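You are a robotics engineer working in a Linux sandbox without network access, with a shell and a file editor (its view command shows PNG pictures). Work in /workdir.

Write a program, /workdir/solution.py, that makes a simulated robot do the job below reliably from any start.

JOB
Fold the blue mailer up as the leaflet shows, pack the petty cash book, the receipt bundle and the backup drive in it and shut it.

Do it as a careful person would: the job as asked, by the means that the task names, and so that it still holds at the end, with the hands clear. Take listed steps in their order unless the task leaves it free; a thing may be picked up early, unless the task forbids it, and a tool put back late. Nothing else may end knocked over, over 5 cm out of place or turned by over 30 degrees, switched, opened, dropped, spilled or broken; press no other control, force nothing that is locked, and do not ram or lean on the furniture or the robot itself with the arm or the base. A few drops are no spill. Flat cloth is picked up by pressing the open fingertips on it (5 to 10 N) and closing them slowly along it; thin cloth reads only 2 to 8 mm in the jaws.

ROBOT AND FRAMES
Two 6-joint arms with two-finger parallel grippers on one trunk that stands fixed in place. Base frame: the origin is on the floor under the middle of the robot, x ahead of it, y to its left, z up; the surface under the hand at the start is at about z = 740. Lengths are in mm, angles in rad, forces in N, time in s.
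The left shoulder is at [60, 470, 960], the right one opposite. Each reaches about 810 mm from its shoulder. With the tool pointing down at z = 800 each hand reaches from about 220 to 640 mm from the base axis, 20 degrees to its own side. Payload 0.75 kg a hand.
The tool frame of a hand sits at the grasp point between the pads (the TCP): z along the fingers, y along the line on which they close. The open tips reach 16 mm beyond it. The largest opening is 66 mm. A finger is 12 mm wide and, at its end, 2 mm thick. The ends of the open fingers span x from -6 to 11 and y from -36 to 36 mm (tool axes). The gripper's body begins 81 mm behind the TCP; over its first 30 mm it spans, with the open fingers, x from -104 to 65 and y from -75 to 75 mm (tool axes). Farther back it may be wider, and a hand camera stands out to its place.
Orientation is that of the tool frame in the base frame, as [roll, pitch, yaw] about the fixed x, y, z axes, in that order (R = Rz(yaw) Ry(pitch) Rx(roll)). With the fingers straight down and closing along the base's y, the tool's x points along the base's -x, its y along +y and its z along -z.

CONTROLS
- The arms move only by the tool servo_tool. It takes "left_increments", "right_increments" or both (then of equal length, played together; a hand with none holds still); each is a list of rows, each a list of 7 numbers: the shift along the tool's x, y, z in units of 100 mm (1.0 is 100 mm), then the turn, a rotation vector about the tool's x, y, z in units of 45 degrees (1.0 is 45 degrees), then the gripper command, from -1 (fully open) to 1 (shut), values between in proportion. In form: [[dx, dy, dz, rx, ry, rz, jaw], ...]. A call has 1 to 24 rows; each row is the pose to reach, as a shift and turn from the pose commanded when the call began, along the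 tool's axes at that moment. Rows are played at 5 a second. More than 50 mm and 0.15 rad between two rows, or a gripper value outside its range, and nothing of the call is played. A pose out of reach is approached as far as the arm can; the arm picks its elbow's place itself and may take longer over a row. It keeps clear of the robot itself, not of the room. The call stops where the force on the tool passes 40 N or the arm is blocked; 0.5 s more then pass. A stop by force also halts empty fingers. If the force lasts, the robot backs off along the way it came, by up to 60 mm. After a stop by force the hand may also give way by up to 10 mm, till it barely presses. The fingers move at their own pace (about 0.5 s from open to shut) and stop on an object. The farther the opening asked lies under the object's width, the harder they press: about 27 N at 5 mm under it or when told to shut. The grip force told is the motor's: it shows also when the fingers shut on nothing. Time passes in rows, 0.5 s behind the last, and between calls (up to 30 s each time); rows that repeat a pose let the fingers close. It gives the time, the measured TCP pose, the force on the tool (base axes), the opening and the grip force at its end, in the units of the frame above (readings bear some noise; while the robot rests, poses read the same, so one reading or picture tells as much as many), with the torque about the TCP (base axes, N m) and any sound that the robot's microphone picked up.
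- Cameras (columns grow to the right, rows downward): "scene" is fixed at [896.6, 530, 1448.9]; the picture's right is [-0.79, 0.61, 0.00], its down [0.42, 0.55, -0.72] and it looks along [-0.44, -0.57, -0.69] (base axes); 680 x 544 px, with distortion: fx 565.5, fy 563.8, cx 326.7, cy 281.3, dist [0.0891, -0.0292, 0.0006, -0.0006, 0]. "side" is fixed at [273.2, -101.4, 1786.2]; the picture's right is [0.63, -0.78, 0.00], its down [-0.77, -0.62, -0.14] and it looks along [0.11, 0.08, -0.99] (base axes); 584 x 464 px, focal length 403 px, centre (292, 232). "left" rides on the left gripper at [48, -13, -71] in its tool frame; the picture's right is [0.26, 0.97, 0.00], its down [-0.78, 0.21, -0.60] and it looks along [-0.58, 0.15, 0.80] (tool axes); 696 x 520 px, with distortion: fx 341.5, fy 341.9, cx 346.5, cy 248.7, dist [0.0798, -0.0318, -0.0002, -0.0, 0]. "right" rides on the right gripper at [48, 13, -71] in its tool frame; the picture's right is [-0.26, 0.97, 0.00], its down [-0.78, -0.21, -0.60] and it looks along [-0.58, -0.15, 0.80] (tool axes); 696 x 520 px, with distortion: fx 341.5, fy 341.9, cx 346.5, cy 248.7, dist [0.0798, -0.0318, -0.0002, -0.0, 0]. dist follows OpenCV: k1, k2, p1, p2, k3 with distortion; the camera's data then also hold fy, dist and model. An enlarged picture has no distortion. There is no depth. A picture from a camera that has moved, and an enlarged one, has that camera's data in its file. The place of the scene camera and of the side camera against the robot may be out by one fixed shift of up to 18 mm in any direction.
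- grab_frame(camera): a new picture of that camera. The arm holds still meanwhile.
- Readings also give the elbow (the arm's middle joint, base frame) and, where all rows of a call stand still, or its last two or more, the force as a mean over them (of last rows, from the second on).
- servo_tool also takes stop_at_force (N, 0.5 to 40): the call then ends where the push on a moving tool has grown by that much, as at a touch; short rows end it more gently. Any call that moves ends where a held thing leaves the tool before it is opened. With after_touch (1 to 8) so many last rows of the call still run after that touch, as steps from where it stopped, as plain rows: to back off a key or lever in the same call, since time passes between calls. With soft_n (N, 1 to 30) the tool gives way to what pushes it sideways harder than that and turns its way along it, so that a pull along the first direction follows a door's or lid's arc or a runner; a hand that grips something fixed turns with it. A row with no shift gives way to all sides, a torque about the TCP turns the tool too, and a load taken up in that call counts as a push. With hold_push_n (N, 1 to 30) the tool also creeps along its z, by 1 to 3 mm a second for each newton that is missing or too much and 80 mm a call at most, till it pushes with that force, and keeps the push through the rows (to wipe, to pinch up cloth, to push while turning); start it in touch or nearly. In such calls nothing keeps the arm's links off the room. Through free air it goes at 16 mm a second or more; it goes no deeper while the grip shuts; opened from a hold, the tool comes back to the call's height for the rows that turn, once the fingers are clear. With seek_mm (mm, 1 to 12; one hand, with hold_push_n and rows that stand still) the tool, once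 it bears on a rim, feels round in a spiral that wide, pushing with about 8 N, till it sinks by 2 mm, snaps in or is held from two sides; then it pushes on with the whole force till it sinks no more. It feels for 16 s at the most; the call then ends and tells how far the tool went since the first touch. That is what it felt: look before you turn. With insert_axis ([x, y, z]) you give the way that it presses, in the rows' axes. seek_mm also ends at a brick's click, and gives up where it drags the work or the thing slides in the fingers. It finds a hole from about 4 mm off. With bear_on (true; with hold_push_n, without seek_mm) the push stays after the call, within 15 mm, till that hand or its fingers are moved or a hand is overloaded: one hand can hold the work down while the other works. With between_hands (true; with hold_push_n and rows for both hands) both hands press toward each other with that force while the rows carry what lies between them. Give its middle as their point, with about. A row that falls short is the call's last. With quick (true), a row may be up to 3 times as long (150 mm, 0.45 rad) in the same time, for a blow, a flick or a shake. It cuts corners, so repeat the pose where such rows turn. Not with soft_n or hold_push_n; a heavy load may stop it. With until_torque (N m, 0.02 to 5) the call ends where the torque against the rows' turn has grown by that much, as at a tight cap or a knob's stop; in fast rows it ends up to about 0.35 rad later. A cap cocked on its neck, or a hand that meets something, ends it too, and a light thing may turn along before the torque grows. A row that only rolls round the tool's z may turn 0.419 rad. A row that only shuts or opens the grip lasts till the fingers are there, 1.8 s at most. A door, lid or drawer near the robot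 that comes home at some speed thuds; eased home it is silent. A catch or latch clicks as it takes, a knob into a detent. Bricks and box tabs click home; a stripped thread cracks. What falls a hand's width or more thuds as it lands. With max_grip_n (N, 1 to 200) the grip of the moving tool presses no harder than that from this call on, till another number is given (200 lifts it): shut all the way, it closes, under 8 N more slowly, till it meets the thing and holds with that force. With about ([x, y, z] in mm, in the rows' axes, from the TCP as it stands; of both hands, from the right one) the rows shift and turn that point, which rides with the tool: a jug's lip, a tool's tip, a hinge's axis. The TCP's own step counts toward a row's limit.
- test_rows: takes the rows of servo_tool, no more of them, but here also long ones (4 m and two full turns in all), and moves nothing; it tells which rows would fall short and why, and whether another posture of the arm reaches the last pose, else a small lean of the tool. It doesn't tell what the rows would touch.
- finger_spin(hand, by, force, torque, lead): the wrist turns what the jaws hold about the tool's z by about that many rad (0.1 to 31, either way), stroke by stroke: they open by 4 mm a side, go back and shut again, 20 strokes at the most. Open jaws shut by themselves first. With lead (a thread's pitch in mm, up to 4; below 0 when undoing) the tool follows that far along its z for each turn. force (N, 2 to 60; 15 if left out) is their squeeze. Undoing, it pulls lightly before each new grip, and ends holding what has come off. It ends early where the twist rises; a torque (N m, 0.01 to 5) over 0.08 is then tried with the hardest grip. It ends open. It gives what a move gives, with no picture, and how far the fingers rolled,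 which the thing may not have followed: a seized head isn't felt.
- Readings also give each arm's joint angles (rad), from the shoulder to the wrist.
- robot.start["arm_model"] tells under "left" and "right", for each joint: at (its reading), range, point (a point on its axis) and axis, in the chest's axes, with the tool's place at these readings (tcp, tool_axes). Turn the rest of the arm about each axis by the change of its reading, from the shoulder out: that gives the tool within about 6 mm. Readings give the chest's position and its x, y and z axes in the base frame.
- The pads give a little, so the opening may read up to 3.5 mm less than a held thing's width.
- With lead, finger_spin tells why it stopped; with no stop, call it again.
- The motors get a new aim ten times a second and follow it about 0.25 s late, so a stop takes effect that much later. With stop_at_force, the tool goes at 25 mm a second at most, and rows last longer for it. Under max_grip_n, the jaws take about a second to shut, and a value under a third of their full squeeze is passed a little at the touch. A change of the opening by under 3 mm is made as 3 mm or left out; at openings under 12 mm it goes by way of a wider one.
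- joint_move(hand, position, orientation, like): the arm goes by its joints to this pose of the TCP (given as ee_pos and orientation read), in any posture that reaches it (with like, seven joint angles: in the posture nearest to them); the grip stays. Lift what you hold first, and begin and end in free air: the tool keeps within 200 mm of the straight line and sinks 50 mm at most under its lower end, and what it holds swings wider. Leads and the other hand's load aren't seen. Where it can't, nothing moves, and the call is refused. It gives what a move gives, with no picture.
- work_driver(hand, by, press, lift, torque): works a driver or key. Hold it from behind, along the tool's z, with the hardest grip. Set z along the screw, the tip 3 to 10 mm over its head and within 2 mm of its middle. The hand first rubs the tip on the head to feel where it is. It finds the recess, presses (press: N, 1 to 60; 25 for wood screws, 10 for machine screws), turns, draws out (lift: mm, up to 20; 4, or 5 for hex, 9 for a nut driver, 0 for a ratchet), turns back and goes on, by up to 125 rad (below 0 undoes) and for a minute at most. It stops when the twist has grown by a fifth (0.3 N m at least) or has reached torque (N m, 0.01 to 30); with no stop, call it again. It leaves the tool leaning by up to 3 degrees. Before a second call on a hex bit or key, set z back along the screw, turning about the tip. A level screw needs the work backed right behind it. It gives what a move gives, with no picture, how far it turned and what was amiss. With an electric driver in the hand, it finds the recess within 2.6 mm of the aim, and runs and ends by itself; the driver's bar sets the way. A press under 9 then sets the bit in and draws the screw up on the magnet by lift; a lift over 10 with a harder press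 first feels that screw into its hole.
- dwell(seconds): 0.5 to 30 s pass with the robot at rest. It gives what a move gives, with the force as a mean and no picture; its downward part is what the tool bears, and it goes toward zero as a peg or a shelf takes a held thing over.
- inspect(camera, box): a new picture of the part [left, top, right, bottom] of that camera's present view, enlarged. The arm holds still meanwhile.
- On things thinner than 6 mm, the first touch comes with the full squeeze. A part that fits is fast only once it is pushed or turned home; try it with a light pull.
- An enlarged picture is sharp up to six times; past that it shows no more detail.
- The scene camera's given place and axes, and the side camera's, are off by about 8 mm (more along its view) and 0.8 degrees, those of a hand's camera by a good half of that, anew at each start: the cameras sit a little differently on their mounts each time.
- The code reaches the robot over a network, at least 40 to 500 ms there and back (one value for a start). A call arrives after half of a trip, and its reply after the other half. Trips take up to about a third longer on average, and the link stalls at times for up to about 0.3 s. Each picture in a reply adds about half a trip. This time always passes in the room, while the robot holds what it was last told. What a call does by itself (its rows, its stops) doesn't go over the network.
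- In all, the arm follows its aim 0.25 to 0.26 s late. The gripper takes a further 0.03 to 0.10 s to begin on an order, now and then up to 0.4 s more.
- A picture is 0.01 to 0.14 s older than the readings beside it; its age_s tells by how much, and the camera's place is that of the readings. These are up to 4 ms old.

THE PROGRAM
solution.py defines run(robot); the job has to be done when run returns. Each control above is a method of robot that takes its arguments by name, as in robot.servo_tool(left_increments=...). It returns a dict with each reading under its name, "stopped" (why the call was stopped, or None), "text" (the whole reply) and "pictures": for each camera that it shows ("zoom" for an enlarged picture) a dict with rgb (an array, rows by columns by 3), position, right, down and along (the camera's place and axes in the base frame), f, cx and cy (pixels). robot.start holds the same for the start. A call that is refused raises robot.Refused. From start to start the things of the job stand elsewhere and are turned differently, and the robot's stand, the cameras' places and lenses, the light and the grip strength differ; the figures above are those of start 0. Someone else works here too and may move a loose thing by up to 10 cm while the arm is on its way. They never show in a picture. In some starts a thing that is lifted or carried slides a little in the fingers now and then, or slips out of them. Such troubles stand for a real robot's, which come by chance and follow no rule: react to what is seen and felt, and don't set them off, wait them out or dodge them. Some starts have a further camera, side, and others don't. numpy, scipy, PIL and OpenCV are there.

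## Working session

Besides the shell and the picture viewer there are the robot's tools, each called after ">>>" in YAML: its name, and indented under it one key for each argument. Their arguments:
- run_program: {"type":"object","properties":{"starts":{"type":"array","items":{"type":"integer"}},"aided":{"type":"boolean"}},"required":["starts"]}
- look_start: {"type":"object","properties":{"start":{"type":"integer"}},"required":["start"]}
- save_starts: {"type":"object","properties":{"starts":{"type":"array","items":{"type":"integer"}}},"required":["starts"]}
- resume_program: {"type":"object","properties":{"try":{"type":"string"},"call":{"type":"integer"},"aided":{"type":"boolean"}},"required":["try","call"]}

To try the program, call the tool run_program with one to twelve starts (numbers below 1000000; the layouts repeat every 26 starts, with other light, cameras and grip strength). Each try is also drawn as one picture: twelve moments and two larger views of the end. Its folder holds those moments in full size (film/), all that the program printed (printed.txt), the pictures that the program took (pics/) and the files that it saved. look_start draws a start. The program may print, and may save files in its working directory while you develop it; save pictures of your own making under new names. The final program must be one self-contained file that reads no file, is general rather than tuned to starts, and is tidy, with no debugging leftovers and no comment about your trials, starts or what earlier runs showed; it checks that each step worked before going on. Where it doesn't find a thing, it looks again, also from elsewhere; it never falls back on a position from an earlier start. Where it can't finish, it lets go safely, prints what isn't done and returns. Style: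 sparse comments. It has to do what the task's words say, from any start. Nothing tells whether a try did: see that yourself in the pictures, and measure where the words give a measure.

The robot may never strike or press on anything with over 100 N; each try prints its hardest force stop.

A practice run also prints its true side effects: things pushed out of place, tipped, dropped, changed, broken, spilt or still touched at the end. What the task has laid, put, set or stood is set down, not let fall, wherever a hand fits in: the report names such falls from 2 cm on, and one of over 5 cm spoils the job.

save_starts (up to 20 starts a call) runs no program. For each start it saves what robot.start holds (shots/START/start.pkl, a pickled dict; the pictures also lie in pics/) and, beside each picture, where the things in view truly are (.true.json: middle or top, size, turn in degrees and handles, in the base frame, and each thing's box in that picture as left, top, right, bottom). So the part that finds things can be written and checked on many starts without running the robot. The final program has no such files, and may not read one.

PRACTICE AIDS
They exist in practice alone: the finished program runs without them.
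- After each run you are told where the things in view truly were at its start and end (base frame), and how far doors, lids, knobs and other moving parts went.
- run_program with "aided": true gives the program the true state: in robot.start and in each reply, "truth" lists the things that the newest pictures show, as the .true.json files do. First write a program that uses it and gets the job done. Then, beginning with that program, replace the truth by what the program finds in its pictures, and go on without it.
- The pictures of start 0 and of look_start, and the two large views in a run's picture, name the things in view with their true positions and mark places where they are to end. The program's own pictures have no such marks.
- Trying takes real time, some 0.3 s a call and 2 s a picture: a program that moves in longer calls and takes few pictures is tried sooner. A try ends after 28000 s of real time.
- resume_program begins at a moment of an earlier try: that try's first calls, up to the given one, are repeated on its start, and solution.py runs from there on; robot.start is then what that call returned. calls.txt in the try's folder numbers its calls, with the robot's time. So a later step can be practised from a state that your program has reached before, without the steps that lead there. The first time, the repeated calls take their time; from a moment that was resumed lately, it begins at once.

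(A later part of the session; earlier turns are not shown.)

```bash
cd /workdir; cat src/a_core.py src/b_box.py src/e_rig.py; cat devjob.py e21.py devtail.py
```

```text
"""Folds a roll-end mailer with two arms, packs three things into it and shuts it."""
import re
from contextlib import suppress
from functools import cached_property

import cv2
import numpy as np
from scipy.optimize import least_squares
from scipy.spatial.transform import Rotation

HANDS = ('left', 'right')
SIDE = {'left': 1, 'right': -1}
HAND = {1: 'left', -1: 'right'}
X, Y, Z = np.eye(3)


class Failed(Exception):
    pass


def vec(*a):
    return np.array(a, float)


def unit(v):
    return np.asarray(v, float) / np.linalg.norm(v)


def cosd(a):
    return np.cos(np.radians(a))


def sind(a):
    return np.sin(np.radians(a))


def wrap(a, period=360.0):
    return (a + period / 2) % period - period / 2


def rot(w):
    return cv2.Rodrigues(np.asarray(w, float))[0]


def turn(axis, degrees):
    return rot(np.asarray(axis, float) * np.radians(degrees))


def rotvec(R):
    return Rotation.from_matrix(R).as_rotvec()


def frame(R=None, p=(0, 0, 0)):
    T = np.eye(4)
    if R is not None:
        T[:3, :3] = R
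    T[:3, 3] = p
    return T


def inv(T):
    return frame(T[:3, :3].T, -T[:3, :3].T @ T[:3, 3])


def apply(T, P):
    return np.asarray(P, float) @ T[:3, :3].T + T[:3, 3]


def shift(T, d):
    return frame(None, d) @ T


def nudge(x):
    """Small rigid motion from a shift in mm and a rotation vector in degrees."""
    return frame(rot(np.radians(x[3:6])), x[:3])


def blend(A, B, t):
    return frame(A[:3, :3] @ rot(t * rotvec(A[:3, :3].T @ B[:3, :3])), A[:3, 3] + t * (B[:3, 3] - A[:3, 3]))


# ---------------------------------------------------------------- arm kinematics

UPPER, FORE, WRIST = np.hypot(59.55, 300), 300.0, 199.8
BEND = np.arctan2(59.55, 300)
FLANGE = np.array([[0, 0, 1.0], [0, 1, 0], [-1, 0, 0]])
Q_LOW = vec(-3.054, -1.815, 0.035, -3.054, -1.832, -3.054)
Q_HIGH = vec(3.054, 1.221, 3.106, 3.054, 2.199, 3.054)


def joint_signs(s):
    return vec(-s, 1, 1, -s, 1, -s)


def links(s, q):
    """Frames of the six joints and of the tool, for joint angles in right-handed signs."""
    T = frame(rot(Z * q[0]), (60, 470 * s, 960))
    out = [T]
    for axis, angle, shift in ((Y, q[1], (0, 0, 0)), (Y, q[2] - np.pi / 2, (59.55, 0, 300)), (X, q[3], (200, 0, 0)),
                               (Y, q[4], (100, 0, 0)), (X, q[5], (0, 0, 0))):
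        T = T @ frame(rot(axis * angle), shift)
        out.append(T)
    return out + [T @ frame(FLANGE, (WRIST, 0, 0))]


def solve_arm(s, T, near=None):
    """Joint angles for a tool pose (nearest to `near`), or None where the arm is too short."""
    w = T[:3, 3] - WRIST * T[:3, 2] - vec(60, 470 * s, 960)
    r, d = np.hypot(w[0], w[1]), np.linalg.norm(w)
    if d > UPPER + FORE - 1 or d < 80:
        return None
    shoulder = np.pi / 2 - np.arctan2(w[2], r) - np.arccos((UPPER ** 2 + d * d - FORE ** 2) / (2 * UPPER * d)) - BEND
    elbow = np.pi - np.arccos((UPPER ** 2 + FORE ** 2 - d * d) / (2 * UPPER * FORE)) + BEND
    waist = np.arctan2(w[1], w[0])
    M = (rot(Z * waist) @ rot(Y * (shoulder + elbow - np.pi / 2))).T @ T[:3, :3] @ FLANGE.T
    options = []
    for k in (1, -1):
        options.append(vec(waist, shoulder, elbow, np.arctan2(k * M[1, 0], -k * M[2, 0]),
                           k * np.arccos(np.clip(M[0, 0], -1, 1)), np.arctan2(k * M[0, 1], k * M[0, 2])))
    if near is None:
        return options[0]
    for q in options:
        q[3::2] = near[3::2] + wrap(q[3::2] - near[3::2], 2 * np.pi)
    return min(options, key=lambda q: np.abs(q - near).sum())


def in_range(q, margin=0.03):
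    return q is not None and bool(np.all(q > Q_LOW + margin) and np.all(q < Q_HIGH - margin))


def attitude(heading, tilt, spin):
    """Tool axes: turned by `spin` about the vertical, then the fingers swung by `tilt` from down toward `heading`."""
    return turn(vec(sind(heading), -cosd(heading), 0), tilt) @ turn(Z, spin) @ np.diag([-1.0, 1, -1])


def jacobian(s, q, point=None):
    """How the tool moves (mm at `point`, rad) with each joint."""
    F = links(s, q)
    point = F[-1][:3, 3] if point is None else point
    axes = [T[:3, k] for T, k in zip(F, (2, 1, 1, 0, 1, 0))]
    return np.array([np.r_[np.cross(a, point - T[:3, 3]), a] for a, T in zip(axes, F)]).T


# ---------------------------------------------------------------- the mailer

TABLE, CARD = 740.0, 2.8
HALF_U, HALF_V, HEIGHT, LID = 66.5, 108.3, 68.8, 130.2


def arc(centre, radius, a0, a1, n=5):
    return [(centre[0] + radius * cosd(a), centre[1] + radius * sind(a)) for a in np.linspace(a0, a1, n)]


def mirrored(half):
    return half + [(u, -v) for u, v in half[::-1] if v]


def build_panels():
    """name: (parent, point on the crease, crease axis, outline) on the flat blank; u runs to the lid, v to the left."""
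    panels = {
        'floor': (None, None, None, mirrored([(66.5, 108.3), (-66.5, 108.3)])),
        'front': ('floor', (-66.5, 0), Y, mirrored([(-66.5, 105.3), (-135.2, 105.3)] + arc((-135.2, 0), 10.5, 90, 0))),
        'back': ('floor', (66.5, 0), -Y, mirrored([(135.3, 105.3), (66.5, 105.3)])),
        'lid': ('back', (135.3, 0), -Y, mirrored([(265.5, 97.3), (135.3, 97.3)])),
        'tuck': ('lid', (265.5, 0), -Y, mirrored(arc((307.5, 73), 19.5, 0, 90) + [(265.5, 92.5)])),
    }
    ear = [(133.5, 105.3), (130.8, 143), (118, 167.5), (73, 167.5), (70, 164.5), (70, 105.3)]
    wing = [(258.5, 97.3), (236, 157.5), (192.5, 157.5), (177.3, 148.5), (163.7, 138.8), (150.5, 126.5), (141.3, 112.5),
            (138, 97.3)]
    for s, k in ((1, 'L'), (-1, 'R')):
        for name, parent, crease, outline in (
                ('earB', 'back', 105, ear), ('earF', 'front', 105, [(-u, v) for u, v in ear]), ('wing', 'lid', 97, wing),
                ('outer', 'floor', 108.3, [(67.7, 108.3), (67.7, 177.5), (-67.7, 177.5), (-67.7, 108.3)]),
                ('top', 'outer' + k, 177.3, [(63.6, 177.5), (63.6, 184.2), (-63.6, 184.2), (-63.6, 177.5)]),
                ('inner', 'top' + k, 184.2, [(63.6, 184.2), (60.7, 251.5), (-60.7, 251.5), (-63.6, 184.2)])):
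            panels[name + k] = (parent, (0, s * crease), s * X, [(u, s * v) for u, v in outline])
    for name, (parent, point, axis, outline) in panels.items():
        outline = np.array(outline, float)
        if cv2.contourArea(outline.astype(np.float32), True) < 0:
            outline = outline[::-1]
        panels[name] = (parent, None if point is None else vec(*point, 0), axis, outline)
    return panels


PANELS = build_panels()
CREASES = [name for name in PANELS if name != 'floor']


def panel_frames(pose, angles):
    """Where each panel's flat coordinates lie in the base frame; z = 0 is the middle of the card."""
    out = {'floor': pose}
    for name in CREASES:
        parent, point, axis, _ = PANELS[name]
        R = turn(axis, angles.get(name, 0.0))
        out[name] = out[parent] @ frame(R, point - R @ point)
    return out


def on_table(x, y, yaw):
    return frame(turn(Z, yaw), (x, y, TABLE + CARD / 2))


def inside(outline, P):
    a, b = outline, np.roll(outline, -1, 0)
    u, v = P[:, :1], P[:, 1:2]
    spans = (a[:, 1] > v) != (b[:, 1] > v)
    cross = a[:, 0] + (v - a[:, 1]) * (b[:, 0] - a[:, 0]) / np.where(b[:, 1] == a[:, 1], 1, b[:, 1] - a[:, 1])
    return (spans & (u < cross)).sum(1) % 2 == 1


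def rim_samples(outline, step):
    """Points along an outline, with their outward normals."""
    points, normals = [], []
    for a, b in zip(outline, np.roll(outline, -1, 0)):
        length = np.linalg.norm(b - a)
        n = max(1, int(round(length / step)))
        points += [a + (b - a) * (i + 0.5) / n for i in range(n)]
        normals += [vec(b[1] - a[1], a[0] - b[0]) / length] * n
    return np.pad(points, ((0, 0), (0, 1))), np.pad(normals, ((0, 0), (0, 1)))


def on_blank(P):
    return np.any([inside(p[3], P) for p in PANELS.values()], 0)


def blank_rim():
    points, normals = map(np.vstack, zip(*[rim_samples(p[3], 5) for p in PANELS.values()]))
    free = ~on_blank(points + 2 * normals) & ~on_blank(points + 5 * normals)
    return points[free], normals[free]


RIM, RIM_NORMALS = blank_rim()


# ---------------------------------------------------------------- moving

OPEN, SHUT = -1.0, 1.0
STIFFNESS = vec(170, 330, 230, 65, 100, 10) * 1000


def slack(s, q):
    """How far each joint sags under its command, and how far friction holds it back (rad)."""
    reach = np.linalg.norm(apply(links(s, q)[-1], (0, 0, -130))[:2] - (60, 470 * s)) / 100 - 4
    return (np.radians([0, 1.2 + 0.32 * reach, 0.27, 0, 0.05, 0]),
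            np.radians([0.15, 1.05 + 0.12 * reach, 0.4, 0.15, 0.22, 0.16]))


def jaw_for(width):
    return float(np.clip(1 - width / 33, -1, 1))


class Rig:
    """The two arms. Poses are true tool poses; joint offsets and friction are made up for on the way to the motors."""

    def __init__(self, robot):
        self.robot = robot
        self.now = robot.start
        self.error = {h: np.zeros(12) for h in HANDS}
        self.fixed = {c: View(p) for c, p in robot.start['pictures'].items() if c in ('scene', 'side')}
        self.jaw = {h: OPEN for h in HANDS}
        self.adrift = set(HANDS)  # hands whose commanded pose is known only roughly: at the start and after a stop
        self.clicks = 0
        self.aim, self.goal, self.lean, self.bias, self.load = {}, {}, {}, {}, {}
        for h in HANDS:
            self.sync(h)

    def call(self, control, **arguments):
        try:
            self.now = getattr(self.robot, control)(**arguments)
        except self.robot.Refused as refusal:
            self.goal = {h: self.pose(h) for h in HANDS}
            raise Failed(f'the robot refused: {refusal}') from None
        self.clicks += ''.join(re.findall(r'heard:.*', self.now['text'])).count('click')

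    def sync(self, h):
        self.aim[h], self.goal[h] = self.reading(h), self.pose(h)
        self.lean[h], self.bias[h], self.load[h] = np.zeros(6), np.zeros(6), np.zeros(3)

    def command(self, h, q):
        sag, friction = slack(SIDE[h], q)
        q = q + self.lean[h] * friction - sag + self.bias[h] + self.load[h] @ jacobian(SIDE[h], q)[:3] / STIFFNESS
        return links(SIDE[h], q - np.radians(self.error[h][:6]))[-1]

    def jump(self, h, T):
        """Goes by the joints; afterwards the commanded pose is known exactly."""
        q = self.solve(h, T, None)
        aim = self.command(h, q)
        self.call('joint_move', hand=h, position=aim[:3, 3].tolist(),
                  orientation=Rotation.from_matrix(aim[:3, :3]).as_euler('xyz').tolist(),
                  like=np.insert(q * joint_signs(SIDE[h]), 2, 0).tolist())
        if self.now['stopped']:
            self.halt(self.now['stopped'])
        self.aim[h], self.goal[h] = aim, T
        self.adrift.discard(h)

    def halt(self, why, hands=HANDS):
        self.adrift.update(hands)
        for h in hands:
            self.sync(h)
        raise Failed(why)

    def reading(self, h):
        return frame(Rotation.from_euler('xyz', self.now[h + '_orientation']).as_matrix(), self.now[h + '_ee_pos'])

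    def motors(self, h, T=None):
        q = np.delete(self.now[h + '_joint angles'], 2) * joint_signs(SIDE[h])
        exact = solve_arm(SIDE[h], self.reading(h) if T is None else T, q)
        return exact if exact is not None and np.abs(exact - q).max() < 0.02 else q

    def joints(self, h):
        return self.motors(h) + np.radians(self.error[h][:6])

    def pose(self, h):
        return links(SIDE[h], self.joints(h))[-1]

    def force(self, h):
        return np.array(self.now[h + '_force'], float)

    def width(self, h):
        return self.now[h + '_gripper_width']

    def send(self, paths, **options):
        """Plays motor poses, {hand: [(pose, jaw), ...]}; goes on where card has only slipped from between the pads."""
        slips = 0
        while any(paths.values()):
            rows = {}
            for h, path in paths.items():
                steps = [(inv(self.aim[h]) @ T, jaw) for T, jaw in path[:24]]
                rows[h + '_increments'] = [[*(D[:3, 3] / 100).tolist(), *(rotvec(D[:3, :3]) / (np.pi / 4)).tolist(), jaw]
                                           for D, jaw in steps]
            self.call('servo_tool', **rows, **options)
            for h, path in paths.items():
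                self.aim[h], self.jaw[h] = path[:24][-1]
            stop = self.now['stopped']
            if not stop and 'out of reach' in self.now['text']:
                self.halt('a pose was out of reach', list(paths))
            if not stop:
                paths = {h: path[24:] for h, path in paths.items()}
                continue
            self.adrift, slips = set(HANDS), slips + 1
            slipped = re.search(r'row (\d+).*held thing left', stop)
            if not slipped or slips > 8:
                self.halt(stop)
            rest = {h: path[int(slipped.group(1)):] or path[-1:] for h, path in paths.items()}
            count = max(map(len, rest.values()))
            rest = {h: rest.get(h) or [(self.aim[h], self.jaw[h])] * count for h in HANDS}
            self.aim = {h: self.reading(h) for h in HANDS}
            paths = self.spread(rest)

    def plan(self, paths, step, by_joints=False):
        """Joint angles and jaw values, row by row, on the way through the given poses."""
        state = {h: (self.goal[h], self.jaw[h], solve_arm(SIDE[h], self.goal[h], self.joints(h))) for h in paths}
        rows = {h: [] for h in paths}
        for i in range(max(map(len, paths.values()))):
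            ends, count = {}, 1
            for h, path in paths.items():
                point = path[min(i, len(path) - 1)]
                T, jaw = point if isinstance(point, tuple) else (point, state[h][1])
                ends[h] = (T, jaw, self.solve(h, T, None if by_joints else state[h][2]))
                D = inv(state[h][0]) @ T
                count = max(count, np.linalg.norm(apply(D, TIP) - TIP) / step,
                            np.linalg.norm(rotvec(D[:3, :3])) / min(0.125, step / 120),
                            np.abs(ends[h][2] - state[h][2]).max() / 0.15 * by_joints)
            count = int(np.ceil(count))
            for h, (T, jaw, end) in ends.items():
                A, before, begin = state[h]
                q = begin
                for t in np.arange(1, count + 1) / count:
                    q = begin + t * (end - begin) if by_joints else self.solve(h, blend(A, T, t), q)
                    rows[h].append((q, float(before + t * (jaw - before))))
                state[h] = (T, jaw, q)
        return rows

    def reaches(self, h, T):
        q = solve_arm(SIDE[h], T)
        return q is not None and in_range(q - np.radians(self.error[h][:6]), 0.04)

    def solve(self, h, T, near):
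        q = solve_arm(SIDE[h], T, near)
        if q is None or not in_range(q - np.radians(self.error[h][:6]), 0.015):
            raise Failed(f'the {h} arm cannot reach {np.round(T[:3, 3])}')
        return q

    def drive(self, rows, **options):
        """Plays planned rows, with each motor led by its friction in the way it is to turn."""
< truncated lines 386-402 >
...    n = 1 + int(max(max(np.linalg.norm(D[:3, 3]) / 49, np.linalg.norm(rotvec(D[:3, :3])) / 0.145) for D in steps))
            for h, (T, jaw) in zip(paths, row):
                out[h] += [(blend(before[h], T, (i + 1) / n), jaw) for i in range(n)]
                before[h] = T
        return out

    def move(self, paths, step=30.0, **options):
        """Straight pieces through poses, {hand: [pose or (pose, jaw), ...]}; the hands keep in step."""
        self.drive(self.plan(paths, step), **options)

    def go(self, h, *path, **options):
        self.move({h: list(path)}, **options)

    def swing(self, paths):
        """Like move, but by the joints: for free air."""
        for h in self.adrift & set(paths):
            self.jump(h, self.goal[h])
        self.drive(self.plan(paths, 40.0, by_joints=True))

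    def grip(self, h, jaw, force=200):
        self.send({h: [(self.aim[h], jaw)]}, max_grip_n=force)

    def wait(self, seconds):
        self.call('dwell', seconds=seconds)

    def tip(self, h):
        return apply(self.pose(h), TIP)

    def miss(self, h):
        return self.tip(h) - apply(self.goal[h], TIP)

    def settle(self, *hands, within=1.0, tries=4):
        """Creeps up on the goal joint by joint: a joint that fell short is asked for that much more."""
        for _ in range(tries):
            paths = {}
            for h in hands:
                if np.linalg.norm(self.miss(h)) > within:
                    s, q = SIDE[h], self.joints(h)
                    goal = solve_arm(s, self.goal[h], q)
                    lag = goal - q
                    far = np.abs(lag) * np.linalg.norm(jacobian(s, q)[:3], axis=0) > 0.4 * within
                    self.bias[h] = np.clip(self.bias[h] + far * lag * np.where(lag * self.lean[h] > 0, 1, 0.5), -0.012, 0.012)
                    self.lean[h] = np.where(far, np.sign(lag), self.lean[h])
                    paths[h] = [(self.command(h, goal), self.jaw[h])]
            if not paths:
                break
            self.send(self.spread(paths))

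    def press(self, loads, rows=3):
        """Changes, over some rows, the force that each hand is to bear on its work where it stands."""
        paths = {}
        for h, load in loads.items():
            q, paths[h] = solve_arm(SIDE[h], self.goal[h], self.joints(h)), []
            for self.load[h] in np.linspace(self.load[h], load, rows + 1)[1:]:
                paths[h].append((self.command(h, q), self.jaw[h]))
        self.send(self.spread(paths))

    def relax(self, *hands, lift=0.3):
        """Takes the load off hands that press down, too little for the joints' friction to let them rise."""
        paths = {}
        for h in hands:
            q = self.joints(h)
            rise = np.linalg.lstsq(jacobian(SIDE[h], q), vec(0, 0, 1, 0, 0, 0), rcond=1e-6)[0]
            self.goal[h], self.bias[h], self.load[h] = self.pose(h), np.zeros(6), np.zeros(3)
            self.lean[h] = lift * np.clip(rise / 0.001, -1, 1)
            paths[h] = [(self.command(h, q), self.jaw[h])]
        self.send(self.spread(paths))

    def view(self, camera, picture):
        view = View(picture)
        if camera in HANDS:
            view.motors = self.motors(camera, view.pose @ inv(MOUNT[SIDE[camera]]))
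            view.pose = camera_pose(SIDE[camera], view.motors, self.error[camera])
        else:
            view.pose = self.fixed[camera].pose
        hulls = []
        for h in HANDS:
            hulls += arm_hulls(SIDE[h], self.joints(h), self.width(h))[:2 if h == camera else None]
        hide(view, hulls, 6 if camera in HANDS else 2)
        return view

    def look(self, camera):
        return self.view(camera, self.robot.grab_frame(camera=camera)['pictures'][camera])

    def zoom(self, camera, points):
        """An enlarged picture of the points from a fixed camera."""
        whole = self.fixed[camera]
        px = whole.project(points)
        half = whole.size * min(np.max(np.ptp(px, axis=0) / whole.size), 1) / 2
        middle = np.clip((px.min(0) + px.max(0)) / 2, half, whole.size - half)
        box = np.r_[middle - half, middle + half].round().astype(int).tolist()
        return self.view(camera, self.robot.inspect(camera=camera, box=box)['pictures']['zoom'])


import json, traceback, time
LOCALS=json.load(open('/workdir/locals.json'))
class DevJob(Job):
    gauge=np.zeros(3); helped=0; heard=0
    def fresh(s,since):
        return {k:t for k,t in s.rig.robot.truth.items() if t['n']>=since}
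    def true_state(s,since):
        spy=s.rig.robot; tr=s.fresh(since); ang=dict(s.angles); ang.update({spy.NAMES[k]:t['now'] for k,t in tr.items() if 'now' in t})
        if 'blue mailer' not in spy.truth: return s.place,ang,[]
        b=spy.truth['blue mailer']; p0=vec(*b['centre'][:2],wrap(b['yaw']+90)); A,B=[np.zeros(2)],[p0[:2]]
        F=panel_frames(np.eye(4),ang)
        for k,t in tr.items():
            if k in spy.NAMES and PANELS[spy.NAMES[k]][0]=='floor': A.append(apply(F[spy.NAMES[k]],(*LOCALS[k+':pivot'],0))[:2]); B.append(t['pivot'][:2])
            elif k in spy.NAMES and abs(ang[spy.NAMES[k]])<3 and abs(ang[PANELS[spy.NAMES[k]][0]])<3 and k[-4:] in('wall',' top'): A.append(apply(F[spy.NAMES[k]],(*LOCALS[k+':centre'],0))[:2]); B.append(t['centre'][:2])
        A,B=np.array(A),np.array(B,float)
        x=least_squares(lambda x:np.r_[(A@turn(Z,x[2])[:2,:2].T+x[:2]-B).ravel(),x[2]-p0[2]],p0).x
        return x,ang,[spy.NAMES[k] for k in tr if k in spy.NAMES]
    def say(s,tag,place,ang,hands=(),known=(),extra=''):
        rig=s.rig; spy=rig.robot; b=spy.truth.get('blue mailer',{})
        o=f"{rig.now['time']:.0f} {tag} [{place[0]:.0f} {place[1]:.0f} {place[2]:.1f}]"+(f" TILT{b['tilt']}" if b.get('tilt') else '')+' '
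        last=s.__dict__.setdefault('said',dict.fromkeys(CREASES,0)); new={k:v for k,v in ang.items() if abs(v-last[k])>2.5 and k in known}
        o+=' '.join(f'{k}={v:.0f}' for k,v in new.items()); last.update(new)
        for h in hands: o+=f" |{h[0]} p{apply(inv(s.ground()),rig.tip(h)).round().astype(int)} m{rig.miss(h).round().astype(int)} F{rig.force(h).round().astype(int)} w{rig.width(h):.0f}"
        for l in spy.log[min(s.heard,len(spy.log)):]:
            for t in re.findall('heard:.*',l[2]['text']): o+=' ~'+t[:60]
            if l[2].get('stopped'): o+=' ^'+l[2]['stopped'][11:70]
        s.heard=len(spy.log); s.log(o+extra)
    def log(s,o):
        with open('trace.txt','a') as f: print(o,file=f)
    def snap(s,tag,kind,act):
        rig=s.rig; spy=rig.robot; n=len(spy.log); before=(s.place.copy(),dict(s.angles)); doubts=dict(s.doubts); out=err=None
        try: out=act()
        except Failed as e: err=e
        place,ang,known=s.true_state(n+spy.base)
        spy.obs.append(dict(kind=kind,tag=tag,calls=(n,len(spy.log)),place=place,angles=dict(ang),known=known,gauge=s.gauge,believed=before,doubts=doubts,locked=set(s.locked),
            found=(s.place.copy(),dict(s.angles)),error=dict(rig.error),fixed={c:v.pose for c,v in rig.fixed.items()},goal=dict(rig.goal),truth=s.fresh(n+spy.base),items=dict(s.items)))
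        return place,ang,known,out,err,sum(l[0] in('grab_frame','inspect') for l in spy.log[n:])
    def observe(s):
        place,ang,known,_,err,pics=s.snap('obs','observe',lambda:Job.observe(s)); x=f' #{len(s.rig.robot.obs)-1}'+(f' pics{pics}' if pics>4 else '')
        if known:
            e={k:s.angles[k]-ang[k] for k in known if k not in s.locked}
            for k in 'LR':
                if 'inner'+k in e and 'top'+k in e: e['inner'+k]+=e['top'+k]
                else: e.pop('inner'+k,0)
                e.pop('top'+k,0)
            d=s.place-place-s.gauge
            x+=''.join(f' e.{k}{v:+.0f}' for k,v in e.items() if abs(v)>(2.4 if k in('front','back','lid') else 4))
            if np.any(np.abs(d)>(2.5,2.5,0.8)): x+=f' e.place{d.round(1)}'
            gross=[k for k,v in e.items() if abs(v)>12 and not(k[:4]in('wing','tuck') and ang['lid']>60)]
            if err or gross or np.any(np.abs(d)>(8,8,3)):
                x+=f' VISERR {err or ""}'; s.helped+=1; s.place=place+s.gauge; s.angles.update({k:ang[k] for k in known if k not in s.locked}); s.doubts={}; err=None
        else: place,ang,known=s.place,s.angles,CREASES
        s.say('obs',place,ang,(),known,x)
        if err: raise err
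    def note(s,tag,*hands):
        place,ang,known,*_=s.snap(tag,'note',s.views); s.say('  '+tag,place,ang,hands,known,f' #{len(s.rig.robot.obs)-1}')
    def item_errors(s,names):
        tr=s.rig.robot.truth
        return ' '.join(f"{k[0]}{np.round(s.items[k]).astype(int) if k in s.items else None}"+(f"e{np.round([*(s.items[k][:2]-s.gauge[:2]-tr[k]['centre'][:2]),wrap(s.items[k][2]-tr[k]['yaw']-90,180)]).astype(int)} z{tr[k]['centre'][2]:.0f} t{tr[k]['tilt']}" if k in s.items and k in tr else '') for k in names)
    def locate(s,names):
        *_,missing,err,pics=s.snap('items','items',lambda:Job.locate(s,names))
        s.log(f"{s.rig.now['time']:.0f} items #{len(s.rig.robot.obs)-1} pics{pics} {s.item_errors(names)} {missing or ''}")
        if err: raise err
        tr=s.rig.robot.truth
        for k in names:
            if k in tr and (k in missing or np.abs(s.items[k][:2]-tr[k]['centre'][:2]).max()>25) and tr[k]['centre'][2]<750:
                s.log('VISERR '+k); s.helped+=1; s.items[k]=vec(*tr[k]['centre'][:2],tr[k]['yaw']+90)+s.gauge; missing=[m for m in missing if m!=k]
        return missing
    def take(s,name,side):
        try: return Job.take(s,name,side)
        finally: s.log('    took '+s.item_errors([name]))
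    def clear_table(s):
        rig=s.rig
        if s.noside: rig.fixed.pop('side',None)
        place,*_=s.snap('cal','note',s.views); s.gauge=s.place-place; s.log(f"{rig.now['time']:.0f} cal {s.place} gauge {s.gauge} cams {list(rig.fixed)} of {list(rig.robot.start['pictures'])}"); s.mark('cal')
        Job.clear_table(s)
    def see_to(s,what,done,action,settings):
        def act(x):
            s.log(f'> {what} {x}')
            try: action(x)
            except Failed as e:
                s.log(f"TROUBLE {what} {str(e)[:150]} {' '.join(f'{f.name}:{f.lineno}' for f in traceback.extract_tb(e.__traceback__)[1:4])}"); s.note('trouble',*HANDS); s.troubles=getattr(s,'troubles',0)+1
                if s.troubles>6: raise TimeoutError('too many troubles')
                raise
            if s.rig.now['time']>s.limit: raise TimeoutError('too long')
        Job.see_to(s,what,done,act,settings)
    def mark(s,name):
        spy=s.rig.robot; n=len(spy.log)-1+spy.base
        d={k:v for k,v in s.rig.__dict__.items() if k not in('robot','now','fixed')}
        fx={c:{k:(a if k not in('rgb','blue','hidden','signs') else None) for k,a in v.__dict__.items()} for c,v in s.rig.fixed.items()}
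        pickle.dump((n,d,fx,{k:v for k,v in s.__dict__.items() if k!='rig'},spy.truth),open(f'ck_{name}.pkl','wb')); s.log(f'MARK {name} call {n}')
    @classmethod
    def resume(cls,spy,path):
        n,d,fx,j,tr=pickle.load(open('/workdir/runs/'+path,'rb')); spy.base=n; spy.truth={**tr,**spy.truth}
        rig=Rig.__new__(Rig); rig.__dict__.update(d); rig.robot=spy; rig.now=spy.start if 'left_ee_pos' in spy.start else spy.dwell(seconds=0.5); rig.fixed={}
        for c,v in fx.items(): rig.fixed[c]=View.__new__(View); rig.fixed[c].__dict__.update(v)
        job=cls.__new__(cls); job.__dict__.update(j); job.heard=0; job.rig=rig; return job
    def one_pass(s,side):
        x=s.rig.robot.start['left_ee_pos'][0]; left=abs(x-341.9)<0.25 or (abs(x-281.9)>0.25 and int(x)%2==0)
        r=left==(side>0); s.log(f'    one_pass={r}'); return r
    limit=1650; noside=False
    def play(s,first=0,last=9):
        for i,(name,step) in list(enumerate(s.steps()))[first:last+1]:
            s.log(f'== {i} {name}')
            try: step()
            except Exception as e:
                tb=[f'{f.name}:{f.lineno}' for f in traceback.extract_tb(e.__traceback__)][1:]
                o=f"FAIL {name} t={s.rig.now['time']:.0f} {type(e).__name__} {str(e)[:200]} {' '.join(tb[-5:])}"; s.log(o); print(o)
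                s.note('failed',*HANDS); s.back_off(); return
            s.mark(str(i))
        o=f"DONE t={s.rig.now['time']:.0f} helped {s.helped}"; s.log(o); print(o)
def experiment(robot):
    job=DevJob(robot); job.noside=int(robot.start['left_ee_pos'][0]*10)%3==0; job.play()


import pickle
class Spy:
    def __init__(s,robot):
        s.r=robot; s.start=robot.start; s.Refused=robot.Refused; s.log=[]; s.truth={}; s.tag=''
        s.note('start',{},robot.start)
    def note(s,name,k,r):
        for t in r.get('truth') or []: s.truth[t['name'].replace('blue mailer ','')]={**t,'n':len(s.log)+s.base}
        d={a:b for a,b in r.items() if a!='pictures'}
        P={c:{a:(b if a!='rgb' else cv2.imencode('.jpg',np.ascontiguousarray(b),[cv2.IMWRITE_JPEG_QUALITY,98,cv2.IMWRITE_JPEG_SAMPLING_FACTOR,cv2.IMWRITE_JPEG_SAMPLING_FACTOR_444])[1]) for a,b in p.items()} for c,p in r.get('pictures',{}).items()}
        s.log.append((name,k,d,P,s.tag))
    def __getattr__(s,name):
        def f(**k):
            r=getattr(s.r,name)(**k); s.note(name,k,r); return r
        return f
    def mark(s,name,rig,**extra):
        """checkpoint for resume_program"""
        d={k:v for k,v in rig.__dict__.items() if k not in('robot','now')}
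        n=len(s.log)-1+s.base
        pickle.dump((n,d,extra,s.truth),open(f'ck_{name}.pkl','wb')); print('MARK',name,'call',n)
    base=0
    NAMES={'front wall':'front','back wall':'back','lid':'lid','tuck flap':'tuck',**{f'{a} {b}':c+a[0].upper() for a in('left','right') for b,c in(('back ear','earB'),('front ear','earF'),('lid wing','wing'),('outer wall','outer'),('wall top','top'),('inner wall','inner'))}}
    def angles(s):
        return {s.NAMES[t['name'][12:]]:t['now'] for t in s.log[-1][2].get('truth',[]) if 'now' in t}
    def tell(s,tag,rig=None,*hands):
        b=s.truth.get('blue mailer',{})
        o=f"{tag} box{b.get('centre')} {b.get('yaw',0)+90} t{b.get('tilt')} "+' '.join(f'{k}={v:.0f}' for k,v in sorted(s.angles().items()) if abs(v)>0.9)
        for h in hands: o+=f" |{h[0]} miss{rig.miss(h)} F{rig.force(h).round().astype(int)} w{rig.width(h):.0f}"
        print(o)
    def restore(s,path):
        n,d,extra,tr=pickle.load(open('/workdir/runs/'+path,'rb')); s.base=n; s.truth={**tr,**s.truth}
        rig=Rig.__new__(Rig); rig.__dict__.update(d); rig.robot=s; rig.now=s.start if 'left_ee_pos' in s.start else s.dwell(seconds=0.5)
        if 'lean' not in d: rig.lean={h:np.zeros(6) for h in HANDS}; rig.bias={h:np.zeros(6) for h in HANDS}
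        if 'load' not in d: rig.load={h:np.zeros(3) for h in HANDS}
        return rig,extra
    def save(s): pickle.dump(s.log,open('log.pkl','wb')); pickle.dump(s.obs,open('obs.pkl','wb'))
    obs=[]
np.set_printoptions(suppress=True,linewidth=200,precision=1)
def run(robot):
    spy=Spy(robot)
    try: experiment(spy)
    except Exception:
        import traceback; print(traceback.format_exc()[-900:])
    finally: spy.save()
```

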